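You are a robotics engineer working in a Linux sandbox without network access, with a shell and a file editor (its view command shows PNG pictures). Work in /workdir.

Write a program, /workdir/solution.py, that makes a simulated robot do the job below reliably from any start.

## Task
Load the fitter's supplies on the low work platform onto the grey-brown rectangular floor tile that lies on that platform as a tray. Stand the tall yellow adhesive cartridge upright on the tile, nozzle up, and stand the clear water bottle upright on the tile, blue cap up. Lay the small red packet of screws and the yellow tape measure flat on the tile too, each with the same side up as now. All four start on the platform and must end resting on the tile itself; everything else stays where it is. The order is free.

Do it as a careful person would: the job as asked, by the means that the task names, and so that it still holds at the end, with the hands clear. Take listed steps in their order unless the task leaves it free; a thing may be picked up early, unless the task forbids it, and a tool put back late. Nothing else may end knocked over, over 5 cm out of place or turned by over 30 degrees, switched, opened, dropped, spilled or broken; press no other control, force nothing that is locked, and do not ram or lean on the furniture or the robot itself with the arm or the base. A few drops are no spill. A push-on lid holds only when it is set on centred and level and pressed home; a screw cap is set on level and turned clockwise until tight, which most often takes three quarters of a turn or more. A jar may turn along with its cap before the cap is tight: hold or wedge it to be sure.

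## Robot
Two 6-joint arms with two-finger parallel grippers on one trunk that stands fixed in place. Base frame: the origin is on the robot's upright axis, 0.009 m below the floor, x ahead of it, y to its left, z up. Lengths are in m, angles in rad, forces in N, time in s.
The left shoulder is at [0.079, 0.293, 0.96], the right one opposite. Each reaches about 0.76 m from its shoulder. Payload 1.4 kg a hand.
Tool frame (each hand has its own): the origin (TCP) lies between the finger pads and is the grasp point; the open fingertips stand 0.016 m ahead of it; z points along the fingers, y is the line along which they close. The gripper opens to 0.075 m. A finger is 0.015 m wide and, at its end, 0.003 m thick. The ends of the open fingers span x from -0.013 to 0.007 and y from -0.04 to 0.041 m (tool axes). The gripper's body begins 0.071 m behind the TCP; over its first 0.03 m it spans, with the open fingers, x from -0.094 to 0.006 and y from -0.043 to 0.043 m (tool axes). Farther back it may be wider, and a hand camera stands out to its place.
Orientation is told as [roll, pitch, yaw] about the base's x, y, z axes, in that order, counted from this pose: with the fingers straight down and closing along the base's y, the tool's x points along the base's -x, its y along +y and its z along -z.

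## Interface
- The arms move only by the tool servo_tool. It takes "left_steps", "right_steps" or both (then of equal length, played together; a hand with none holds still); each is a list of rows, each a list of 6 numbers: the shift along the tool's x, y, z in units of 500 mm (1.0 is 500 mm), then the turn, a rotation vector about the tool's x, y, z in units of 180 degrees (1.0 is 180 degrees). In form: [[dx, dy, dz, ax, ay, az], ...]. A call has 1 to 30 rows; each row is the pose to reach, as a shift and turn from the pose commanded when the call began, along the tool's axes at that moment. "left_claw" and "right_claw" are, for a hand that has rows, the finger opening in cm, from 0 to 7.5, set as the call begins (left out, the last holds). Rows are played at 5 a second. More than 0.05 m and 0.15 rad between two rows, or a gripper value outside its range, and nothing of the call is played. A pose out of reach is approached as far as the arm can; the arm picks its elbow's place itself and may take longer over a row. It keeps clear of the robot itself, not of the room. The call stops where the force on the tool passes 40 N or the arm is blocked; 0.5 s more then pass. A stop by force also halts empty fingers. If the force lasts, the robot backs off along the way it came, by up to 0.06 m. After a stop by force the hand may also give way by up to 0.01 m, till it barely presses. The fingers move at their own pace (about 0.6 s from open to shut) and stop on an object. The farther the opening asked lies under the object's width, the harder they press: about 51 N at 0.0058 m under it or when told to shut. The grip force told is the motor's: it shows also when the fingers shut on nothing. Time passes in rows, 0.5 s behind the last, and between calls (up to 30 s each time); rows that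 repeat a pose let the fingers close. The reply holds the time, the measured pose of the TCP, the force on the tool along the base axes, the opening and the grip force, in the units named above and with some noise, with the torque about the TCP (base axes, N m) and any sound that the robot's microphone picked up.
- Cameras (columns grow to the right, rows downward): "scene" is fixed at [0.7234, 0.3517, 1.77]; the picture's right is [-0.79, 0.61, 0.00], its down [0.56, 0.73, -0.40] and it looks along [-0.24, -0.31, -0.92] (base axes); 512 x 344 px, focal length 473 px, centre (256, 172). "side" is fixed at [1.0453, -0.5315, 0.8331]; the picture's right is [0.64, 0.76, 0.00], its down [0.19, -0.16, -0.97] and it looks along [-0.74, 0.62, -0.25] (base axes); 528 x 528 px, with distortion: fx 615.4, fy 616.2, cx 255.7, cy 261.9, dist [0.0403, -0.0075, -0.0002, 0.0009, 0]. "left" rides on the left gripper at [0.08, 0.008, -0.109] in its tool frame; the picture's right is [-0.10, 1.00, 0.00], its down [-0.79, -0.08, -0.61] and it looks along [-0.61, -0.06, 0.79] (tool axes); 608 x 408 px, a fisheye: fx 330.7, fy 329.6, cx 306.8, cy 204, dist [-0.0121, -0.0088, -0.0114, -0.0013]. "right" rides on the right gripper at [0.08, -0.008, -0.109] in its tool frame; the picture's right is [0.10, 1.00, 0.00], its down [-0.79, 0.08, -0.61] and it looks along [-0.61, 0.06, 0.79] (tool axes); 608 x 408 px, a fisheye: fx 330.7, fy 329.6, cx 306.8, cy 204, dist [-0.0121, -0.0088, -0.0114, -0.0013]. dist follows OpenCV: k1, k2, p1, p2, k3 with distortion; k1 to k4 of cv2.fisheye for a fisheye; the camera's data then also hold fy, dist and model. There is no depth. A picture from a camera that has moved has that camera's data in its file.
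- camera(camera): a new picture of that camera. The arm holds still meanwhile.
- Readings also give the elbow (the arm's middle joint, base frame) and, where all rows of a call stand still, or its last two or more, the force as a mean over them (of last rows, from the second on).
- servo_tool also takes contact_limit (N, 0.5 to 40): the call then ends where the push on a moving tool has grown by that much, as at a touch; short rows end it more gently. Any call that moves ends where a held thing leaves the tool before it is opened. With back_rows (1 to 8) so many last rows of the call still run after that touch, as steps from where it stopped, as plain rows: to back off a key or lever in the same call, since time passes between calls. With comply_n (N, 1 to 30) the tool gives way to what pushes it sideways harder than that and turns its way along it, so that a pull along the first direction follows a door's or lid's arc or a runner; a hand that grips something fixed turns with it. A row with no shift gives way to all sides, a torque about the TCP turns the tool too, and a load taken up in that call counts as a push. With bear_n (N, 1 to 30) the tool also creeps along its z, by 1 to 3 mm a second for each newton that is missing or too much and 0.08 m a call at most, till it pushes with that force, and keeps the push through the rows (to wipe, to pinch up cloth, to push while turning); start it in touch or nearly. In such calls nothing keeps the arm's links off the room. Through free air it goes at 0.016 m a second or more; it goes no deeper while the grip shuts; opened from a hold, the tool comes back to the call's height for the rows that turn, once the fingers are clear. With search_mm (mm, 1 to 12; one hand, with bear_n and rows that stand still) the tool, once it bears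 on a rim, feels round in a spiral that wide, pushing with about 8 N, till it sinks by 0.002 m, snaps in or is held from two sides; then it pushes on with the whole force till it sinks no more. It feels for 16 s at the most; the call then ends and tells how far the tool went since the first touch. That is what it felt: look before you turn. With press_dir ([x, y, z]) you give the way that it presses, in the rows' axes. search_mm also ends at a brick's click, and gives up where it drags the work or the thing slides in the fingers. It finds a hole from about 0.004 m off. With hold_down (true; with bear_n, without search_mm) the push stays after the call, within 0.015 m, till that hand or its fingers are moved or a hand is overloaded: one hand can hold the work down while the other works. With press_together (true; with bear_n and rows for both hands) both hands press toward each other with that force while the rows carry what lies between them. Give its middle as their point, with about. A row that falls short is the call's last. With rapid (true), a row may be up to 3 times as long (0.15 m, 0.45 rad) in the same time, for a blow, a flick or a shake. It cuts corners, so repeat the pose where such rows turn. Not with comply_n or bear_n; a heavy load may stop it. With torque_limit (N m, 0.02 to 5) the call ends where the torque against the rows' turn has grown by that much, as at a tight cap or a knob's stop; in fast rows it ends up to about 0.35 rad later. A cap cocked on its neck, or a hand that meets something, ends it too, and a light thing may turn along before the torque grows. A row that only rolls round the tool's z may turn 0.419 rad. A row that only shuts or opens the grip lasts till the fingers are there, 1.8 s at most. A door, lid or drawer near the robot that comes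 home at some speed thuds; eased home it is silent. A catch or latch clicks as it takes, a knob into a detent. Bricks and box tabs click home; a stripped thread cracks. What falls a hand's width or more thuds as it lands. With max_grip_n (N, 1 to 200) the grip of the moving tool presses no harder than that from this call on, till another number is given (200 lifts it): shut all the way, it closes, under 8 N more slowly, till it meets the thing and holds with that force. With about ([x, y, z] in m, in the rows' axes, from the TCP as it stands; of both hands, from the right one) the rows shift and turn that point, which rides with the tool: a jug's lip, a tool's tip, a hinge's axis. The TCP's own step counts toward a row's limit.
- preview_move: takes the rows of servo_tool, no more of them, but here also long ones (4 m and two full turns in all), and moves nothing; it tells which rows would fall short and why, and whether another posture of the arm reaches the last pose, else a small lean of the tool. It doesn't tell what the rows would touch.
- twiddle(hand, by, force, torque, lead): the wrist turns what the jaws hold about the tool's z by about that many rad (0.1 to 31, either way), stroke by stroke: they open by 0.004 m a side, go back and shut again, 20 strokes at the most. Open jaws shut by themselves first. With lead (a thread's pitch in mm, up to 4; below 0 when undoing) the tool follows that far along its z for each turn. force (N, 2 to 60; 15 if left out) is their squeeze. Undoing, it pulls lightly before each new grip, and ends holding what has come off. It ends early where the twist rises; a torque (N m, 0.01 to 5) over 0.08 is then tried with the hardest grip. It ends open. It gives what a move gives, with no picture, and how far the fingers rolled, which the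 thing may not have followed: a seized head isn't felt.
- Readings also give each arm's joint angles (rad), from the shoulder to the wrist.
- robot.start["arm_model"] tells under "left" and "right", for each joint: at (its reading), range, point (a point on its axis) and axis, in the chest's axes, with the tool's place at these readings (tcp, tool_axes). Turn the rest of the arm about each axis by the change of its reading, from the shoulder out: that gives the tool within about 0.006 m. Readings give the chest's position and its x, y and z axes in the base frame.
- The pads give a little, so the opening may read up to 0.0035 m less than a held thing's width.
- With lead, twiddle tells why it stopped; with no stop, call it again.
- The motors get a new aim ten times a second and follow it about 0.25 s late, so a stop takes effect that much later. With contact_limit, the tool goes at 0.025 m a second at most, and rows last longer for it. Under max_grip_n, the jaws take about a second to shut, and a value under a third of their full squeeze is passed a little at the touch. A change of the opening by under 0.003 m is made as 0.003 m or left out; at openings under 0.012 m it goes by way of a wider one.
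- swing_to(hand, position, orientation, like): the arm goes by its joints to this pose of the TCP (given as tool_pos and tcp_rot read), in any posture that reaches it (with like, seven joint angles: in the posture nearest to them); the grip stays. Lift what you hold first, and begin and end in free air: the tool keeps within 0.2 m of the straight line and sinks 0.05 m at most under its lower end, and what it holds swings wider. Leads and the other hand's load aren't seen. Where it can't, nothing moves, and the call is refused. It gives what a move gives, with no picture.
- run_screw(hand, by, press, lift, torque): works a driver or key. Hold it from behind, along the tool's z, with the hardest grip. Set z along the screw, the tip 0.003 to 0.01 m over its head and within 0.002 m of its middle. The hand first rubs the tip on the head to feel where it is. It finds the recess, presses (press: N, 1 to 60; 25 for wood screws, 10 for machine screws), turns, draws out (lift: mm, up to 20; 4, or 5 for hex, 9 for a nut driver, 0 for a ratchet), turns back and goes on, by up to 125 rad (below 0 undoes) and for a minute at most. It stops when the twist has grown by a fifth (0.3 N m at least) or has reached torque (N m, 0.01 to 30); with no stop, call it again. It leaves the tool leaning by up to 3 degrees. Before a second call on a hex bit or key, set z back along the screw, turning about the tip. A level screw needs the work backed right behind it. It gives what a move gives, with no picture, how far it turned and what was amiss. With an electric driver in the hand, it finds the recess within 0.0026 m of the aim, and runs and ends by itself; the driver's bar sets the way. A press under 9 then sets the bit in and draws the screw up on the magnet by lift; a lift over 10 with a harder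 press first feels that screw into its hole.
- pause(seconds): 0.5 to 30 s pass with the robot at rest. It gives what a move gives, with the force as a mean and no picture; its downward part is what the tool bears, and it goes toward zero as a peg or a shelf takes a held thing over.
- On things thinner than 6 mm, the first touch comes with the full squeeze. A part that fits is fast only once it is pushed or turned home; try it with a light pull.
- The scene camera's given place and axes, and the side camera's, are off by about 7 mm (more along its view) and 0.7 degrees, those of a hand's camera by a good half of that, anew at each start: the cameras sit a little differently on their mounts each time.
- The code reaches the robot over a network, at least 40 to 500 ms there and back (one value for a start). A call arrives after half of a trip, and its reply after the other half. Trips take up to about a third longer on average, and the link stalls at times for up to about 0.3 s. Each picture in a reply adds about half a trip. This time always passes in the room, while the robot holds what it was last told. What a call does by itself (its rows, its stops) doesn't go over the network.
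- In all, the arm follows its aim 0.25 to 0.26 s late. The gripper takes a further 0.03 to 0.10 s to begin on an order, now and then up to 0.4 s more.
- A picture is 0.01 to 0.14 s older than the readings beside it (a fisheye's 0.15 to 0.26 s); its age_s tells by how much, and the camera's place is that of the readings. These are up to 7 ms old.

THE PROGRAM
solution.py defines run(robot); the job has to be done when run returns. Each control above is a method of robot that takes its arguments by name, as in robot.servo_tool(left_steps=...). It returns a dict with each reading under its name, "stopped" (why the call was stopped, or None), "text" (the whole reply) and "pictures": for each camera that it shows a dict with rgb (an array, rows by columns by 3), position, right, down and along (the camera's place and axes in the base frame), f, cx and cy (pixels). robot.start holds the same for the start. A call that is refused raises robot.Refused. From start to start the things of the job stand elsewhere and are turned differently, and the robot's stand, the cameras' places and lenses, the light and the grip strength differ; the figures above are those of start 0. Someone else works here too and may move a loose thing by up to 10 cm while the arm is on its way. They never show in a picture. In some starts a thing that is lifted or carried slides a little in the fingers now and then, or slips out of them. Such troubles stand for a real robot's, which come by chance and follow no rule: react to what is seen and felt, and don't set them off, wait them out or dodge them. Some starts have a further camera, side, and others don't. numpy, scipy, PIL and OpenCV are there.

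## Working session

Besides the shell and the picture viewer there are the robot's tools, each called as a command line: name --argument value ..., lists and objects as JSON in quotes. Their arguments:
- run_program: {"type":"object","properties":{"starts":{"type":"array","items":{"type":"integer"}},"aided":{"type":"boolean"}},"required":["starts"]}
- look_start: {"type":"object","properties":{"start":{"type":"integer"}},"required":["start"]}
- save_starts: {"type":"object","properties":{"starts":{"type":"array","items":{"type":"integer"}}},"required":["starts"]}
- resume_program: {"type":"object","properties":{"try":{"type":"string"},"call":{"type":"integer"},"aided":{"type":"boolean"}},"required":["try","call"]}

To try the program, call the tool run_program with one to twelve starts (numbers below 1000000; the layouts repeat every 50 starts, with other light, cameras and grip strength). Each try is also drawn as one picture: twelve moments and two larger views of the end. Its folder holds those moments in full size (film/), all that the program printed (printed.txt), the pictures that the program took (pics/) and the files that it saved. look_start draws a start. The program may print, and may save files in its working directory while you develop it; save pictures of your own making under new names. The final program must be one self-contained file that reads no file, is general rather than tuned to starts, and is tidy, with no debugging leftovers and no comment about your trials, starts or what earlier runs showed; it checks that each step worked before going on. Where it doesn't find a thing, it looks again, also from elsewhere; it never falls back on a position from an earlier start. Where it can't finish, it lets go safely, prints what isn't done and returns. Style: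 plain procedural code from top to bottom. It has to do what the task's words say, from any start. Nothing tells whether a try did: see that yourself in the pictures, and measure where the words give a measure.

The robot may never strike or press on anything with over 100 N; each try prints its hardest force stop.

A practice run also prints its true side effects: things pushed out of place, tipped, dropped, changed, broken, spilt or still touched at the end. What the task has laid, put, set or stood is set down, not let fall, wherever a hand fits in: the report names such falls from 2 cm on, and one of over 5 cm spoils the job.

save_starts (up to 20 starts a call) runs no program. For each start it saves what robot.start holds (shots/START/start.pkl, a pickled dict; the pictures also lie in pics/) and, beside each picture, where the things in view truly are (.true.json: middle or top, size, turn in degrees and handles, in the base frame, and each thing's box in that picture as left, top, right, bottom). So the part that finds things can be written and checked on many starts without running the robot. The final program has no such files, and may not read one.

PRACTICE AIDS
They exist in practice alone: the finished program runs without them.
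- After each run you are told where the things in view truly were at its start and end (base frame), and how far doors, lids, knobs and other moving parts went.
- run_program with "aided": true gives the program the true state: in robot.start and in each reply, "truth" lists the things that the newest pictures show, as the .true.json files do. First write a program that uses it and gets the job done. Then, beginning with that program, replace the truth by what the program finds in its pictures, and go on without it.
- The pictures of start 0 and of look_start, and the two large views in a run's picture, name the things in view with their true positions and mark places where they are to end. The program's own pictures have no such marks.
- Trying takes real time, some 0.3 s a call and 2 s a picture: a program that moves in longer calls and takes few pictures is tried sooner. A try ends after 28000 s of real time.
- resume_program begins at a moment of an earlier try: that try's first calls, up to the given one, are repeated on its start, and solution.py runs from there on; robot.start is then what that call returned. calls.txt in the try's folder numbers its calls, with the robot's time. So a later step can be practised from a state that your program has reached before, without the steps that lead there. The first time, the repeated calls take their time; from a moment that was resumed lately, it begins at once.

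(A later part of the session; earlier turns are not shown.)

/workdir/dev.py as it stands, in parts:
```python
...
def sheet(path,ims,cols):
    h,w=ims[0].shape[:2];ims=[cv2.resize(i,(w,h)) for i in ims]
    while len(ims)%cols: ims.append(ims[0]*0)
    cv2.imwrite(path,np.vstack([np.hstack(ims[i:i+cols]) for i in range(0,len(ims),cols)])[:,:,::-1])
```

```bash
cd /workdir && cat > sh.py <<'E'
from dev import *
import os
def pics(r): return [(int(os.path.basename(p)[:3]),os.path.basename(p)[4:-4],p) for p in sorted(glob.glob('runs/%s/pics/*.png'%r))]
def lab(r,e):
    im=(255*(cv2.imread(e[2])/255)**.7).astype(np.uint8);im=cv2.resize(im,(400,269));cv2.putText(im,'%s:%d %s'%(r[9:],e[0],e[1]),(5,20),0,.6,(0,0,255),2);return im[...,::-1]
def around(r,i):
    P=pics(r);b=[e for e in P if e[0]<i];sc=[e for e in b if e[1]=='scene'];a=[e for e in P if e[0]>i and e[1]=='scene']
    return [lab(r,e) for e in (sc[-2],b[-2],b[-1],a[0])]
E
python - <<'E'
from sh import *
ims=around('012_start23',171)+around('012_start25',121)+around('012_start29',173)
P=[e for e in pics('012_start29') if 95<e[0]<139 and e[1]=='right'];ims+=[lab('012_start29',P[k]) for k in (-11,-8,-5,-1)]
sheet('v/p.png',ims,4)
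ims=sum([around('012_start%d'%s,i) for s,i in ((20,103),(20,229),(24,274),(27,42),(28,43))],[])
ims+=[lab('012_start%d'%s,pics('012_start%d'%s)[k]) for s,k in ((21,-2),(23,-2),(28,-2),(31,-2))]
sheet('v/q.png',ims,4)
E
```

```text
(no output)
```

View /workdir/v/p.png

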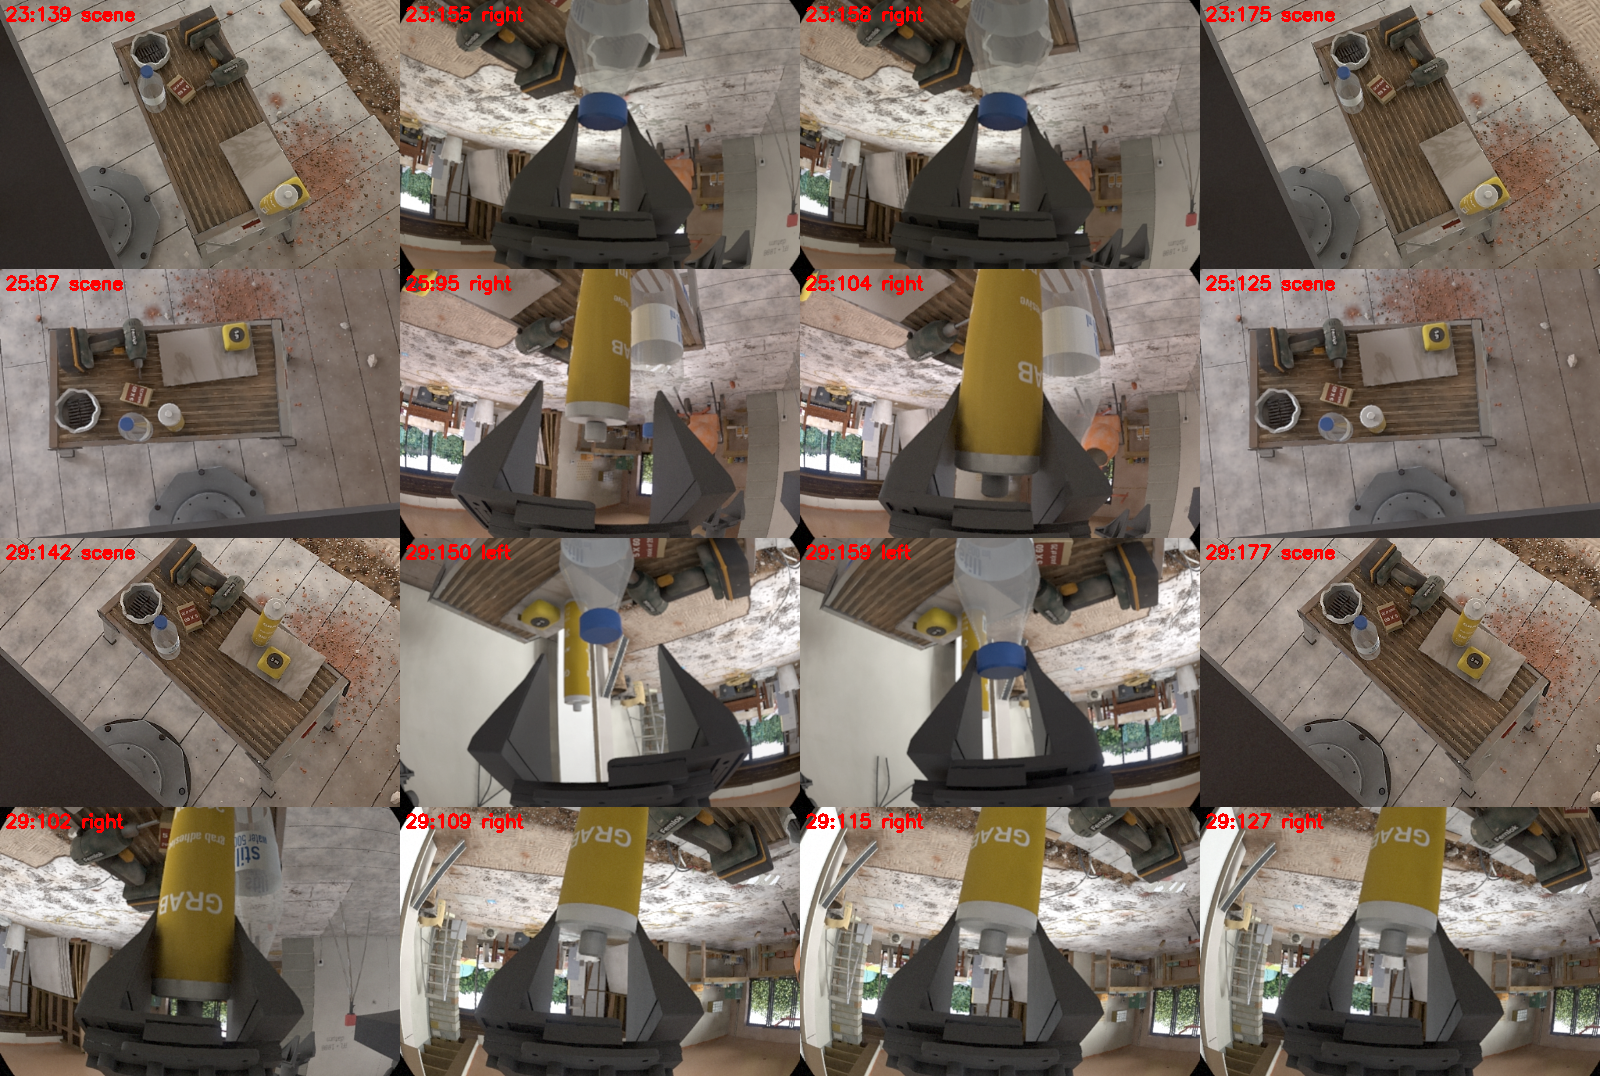

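View /workdir/v/q.png

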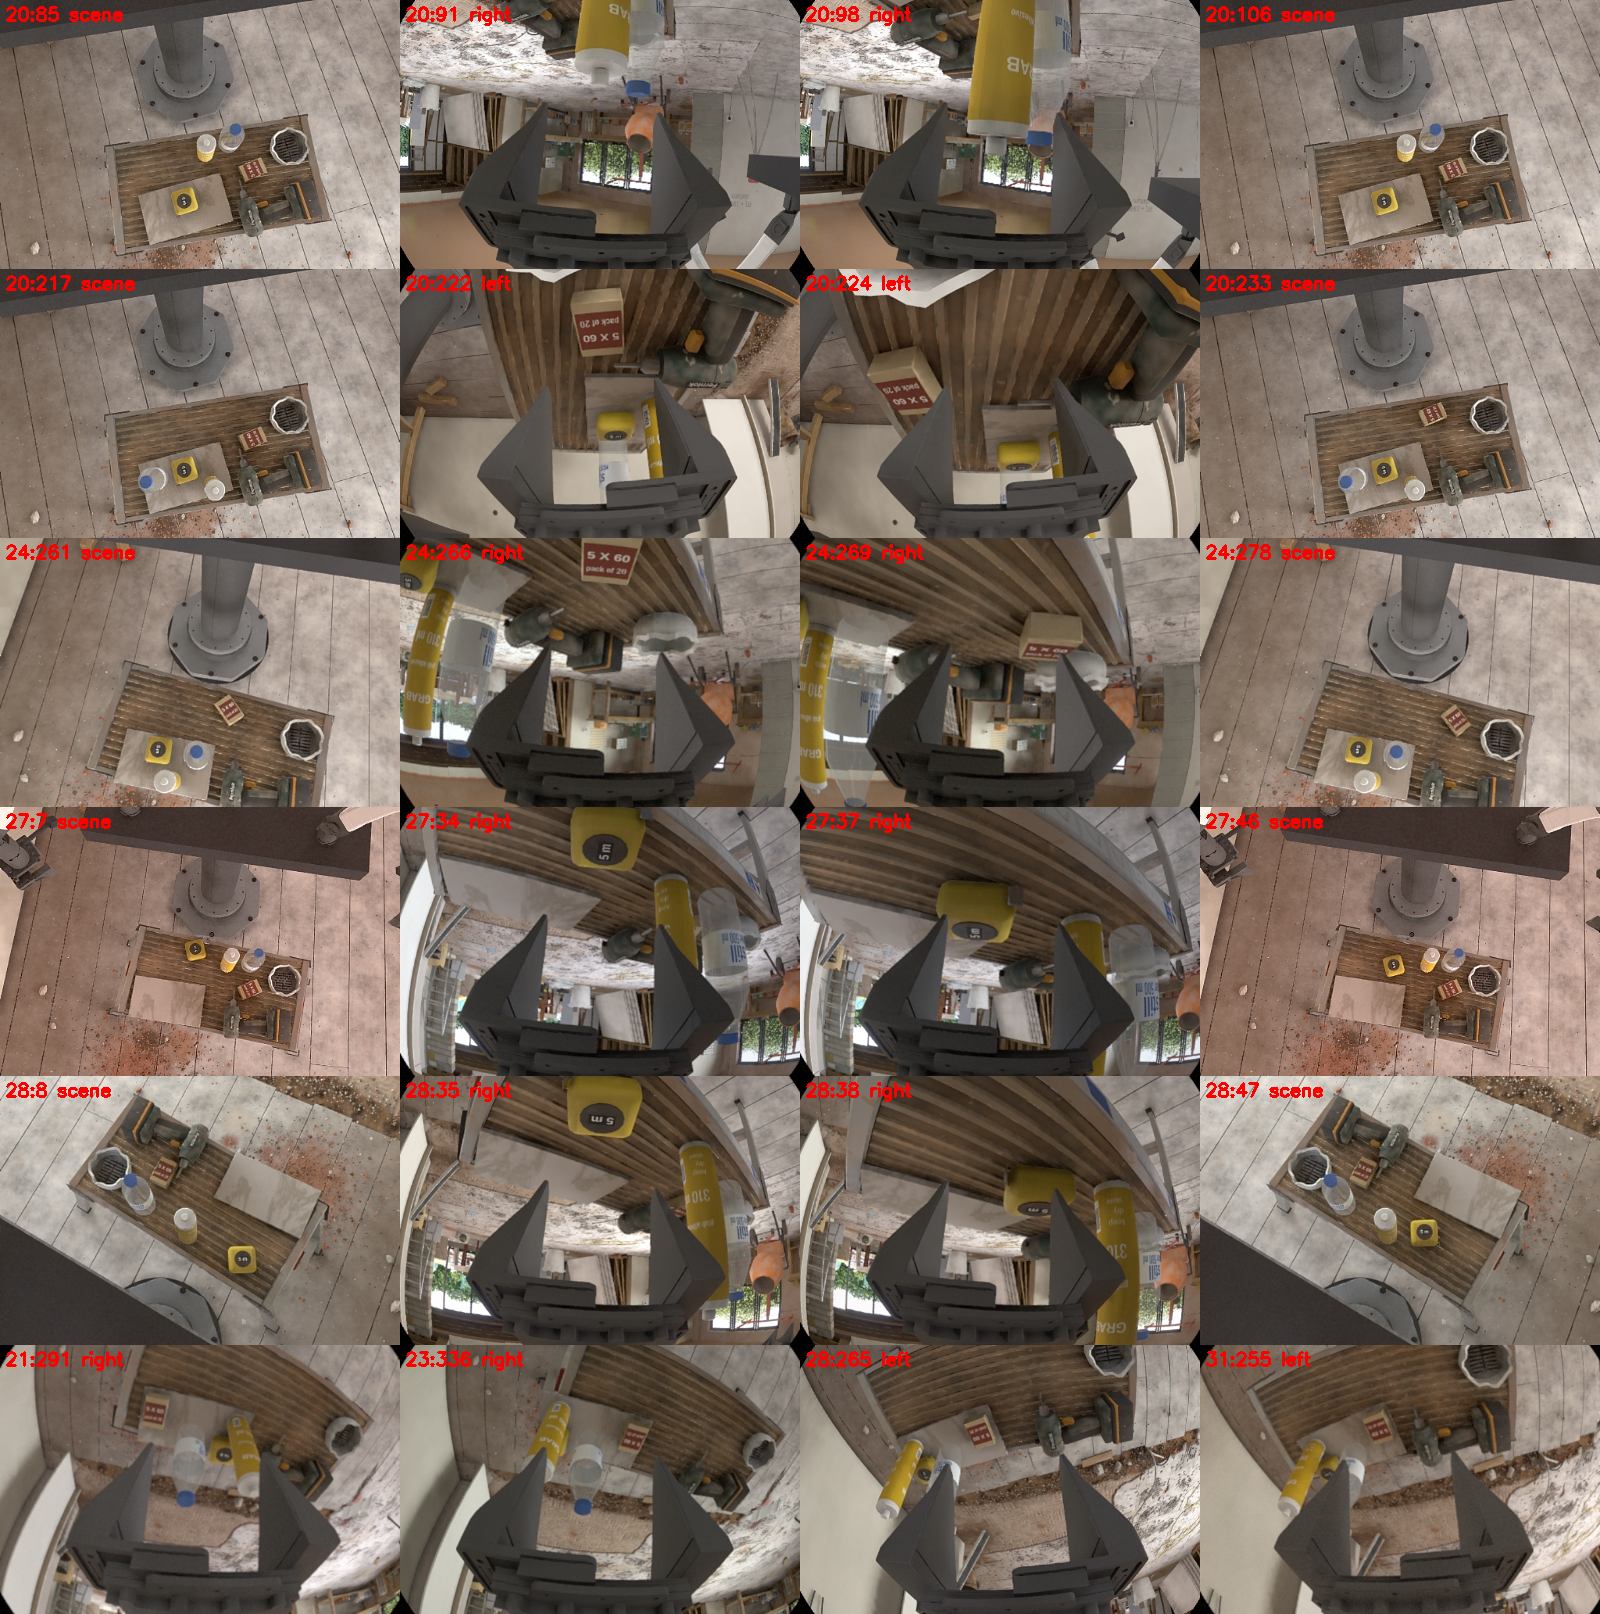

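```bash
cd /workdir && md5sum solution.py && wc -l solution.py && python -c "import ast,sys; ast.parse(open('solution.py').read()); print('parses')" && grep -nE "open\(|pickle|truth|imwrite|np\.save|np\.load|\.json" solution.py; grep -nE "^(import|from) " solution.py; ls
```

```text
b8dd5fafc5c899851388f0abf6098c6c  solution.py
1635 solution.py
parses
8:import functools
9:import itertools
11:import cv2
12:import numpy as np
13:from scipy import ndimage
14:from scipy.spatial import cKDTree
15:from scipy.spatial.transform import Rotation
D.pkl
D2.pkl
an.py
an1.py
an2.py
an3.py
an4.py
an5.py
build.py
cam0.py
chk.py
dev.py
devtail.py
e1.py
e10.py
e2.py
e3.py
e4.py
e5.py
e6.py
e7.py
e8.py
e9.py
ed.py
ev.py
exp.py
fing.py
id1.py
id2.py
id3.py
id4.py
id5.py
id6.py
id7.py
kin0.py
lay.pkl
n.sh
ov.py
pe.py
pic.py
pics
rp.py
rp2.py
runs
seq.py
sh.py
shots
snap.py
solution.py
src
src_006
src_007
src_008
src_009
src_009b
src_010
src_012
start0
starts.pkl
surveys.pkl
t1.py
t_arm.py
t_arm2.py
t_bit.py
t_c.py
t_deck.py
t_fd.py
t_fd2.py
t_fd3.py
t_fd4.py
t_gr.py
t_hold.py
t_ht.py
t_mem.py
t_miss.py
t_occ.py
t_per.py
t_pk.py
t_plan.py
t_seq.py
t_sim.py
t_tr.py
t_wb.py
t_wb2.py
t_wb3.py
t_wb4.py
t_wb5.py
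tapev.py
tl.py
v
wb.pkl
```

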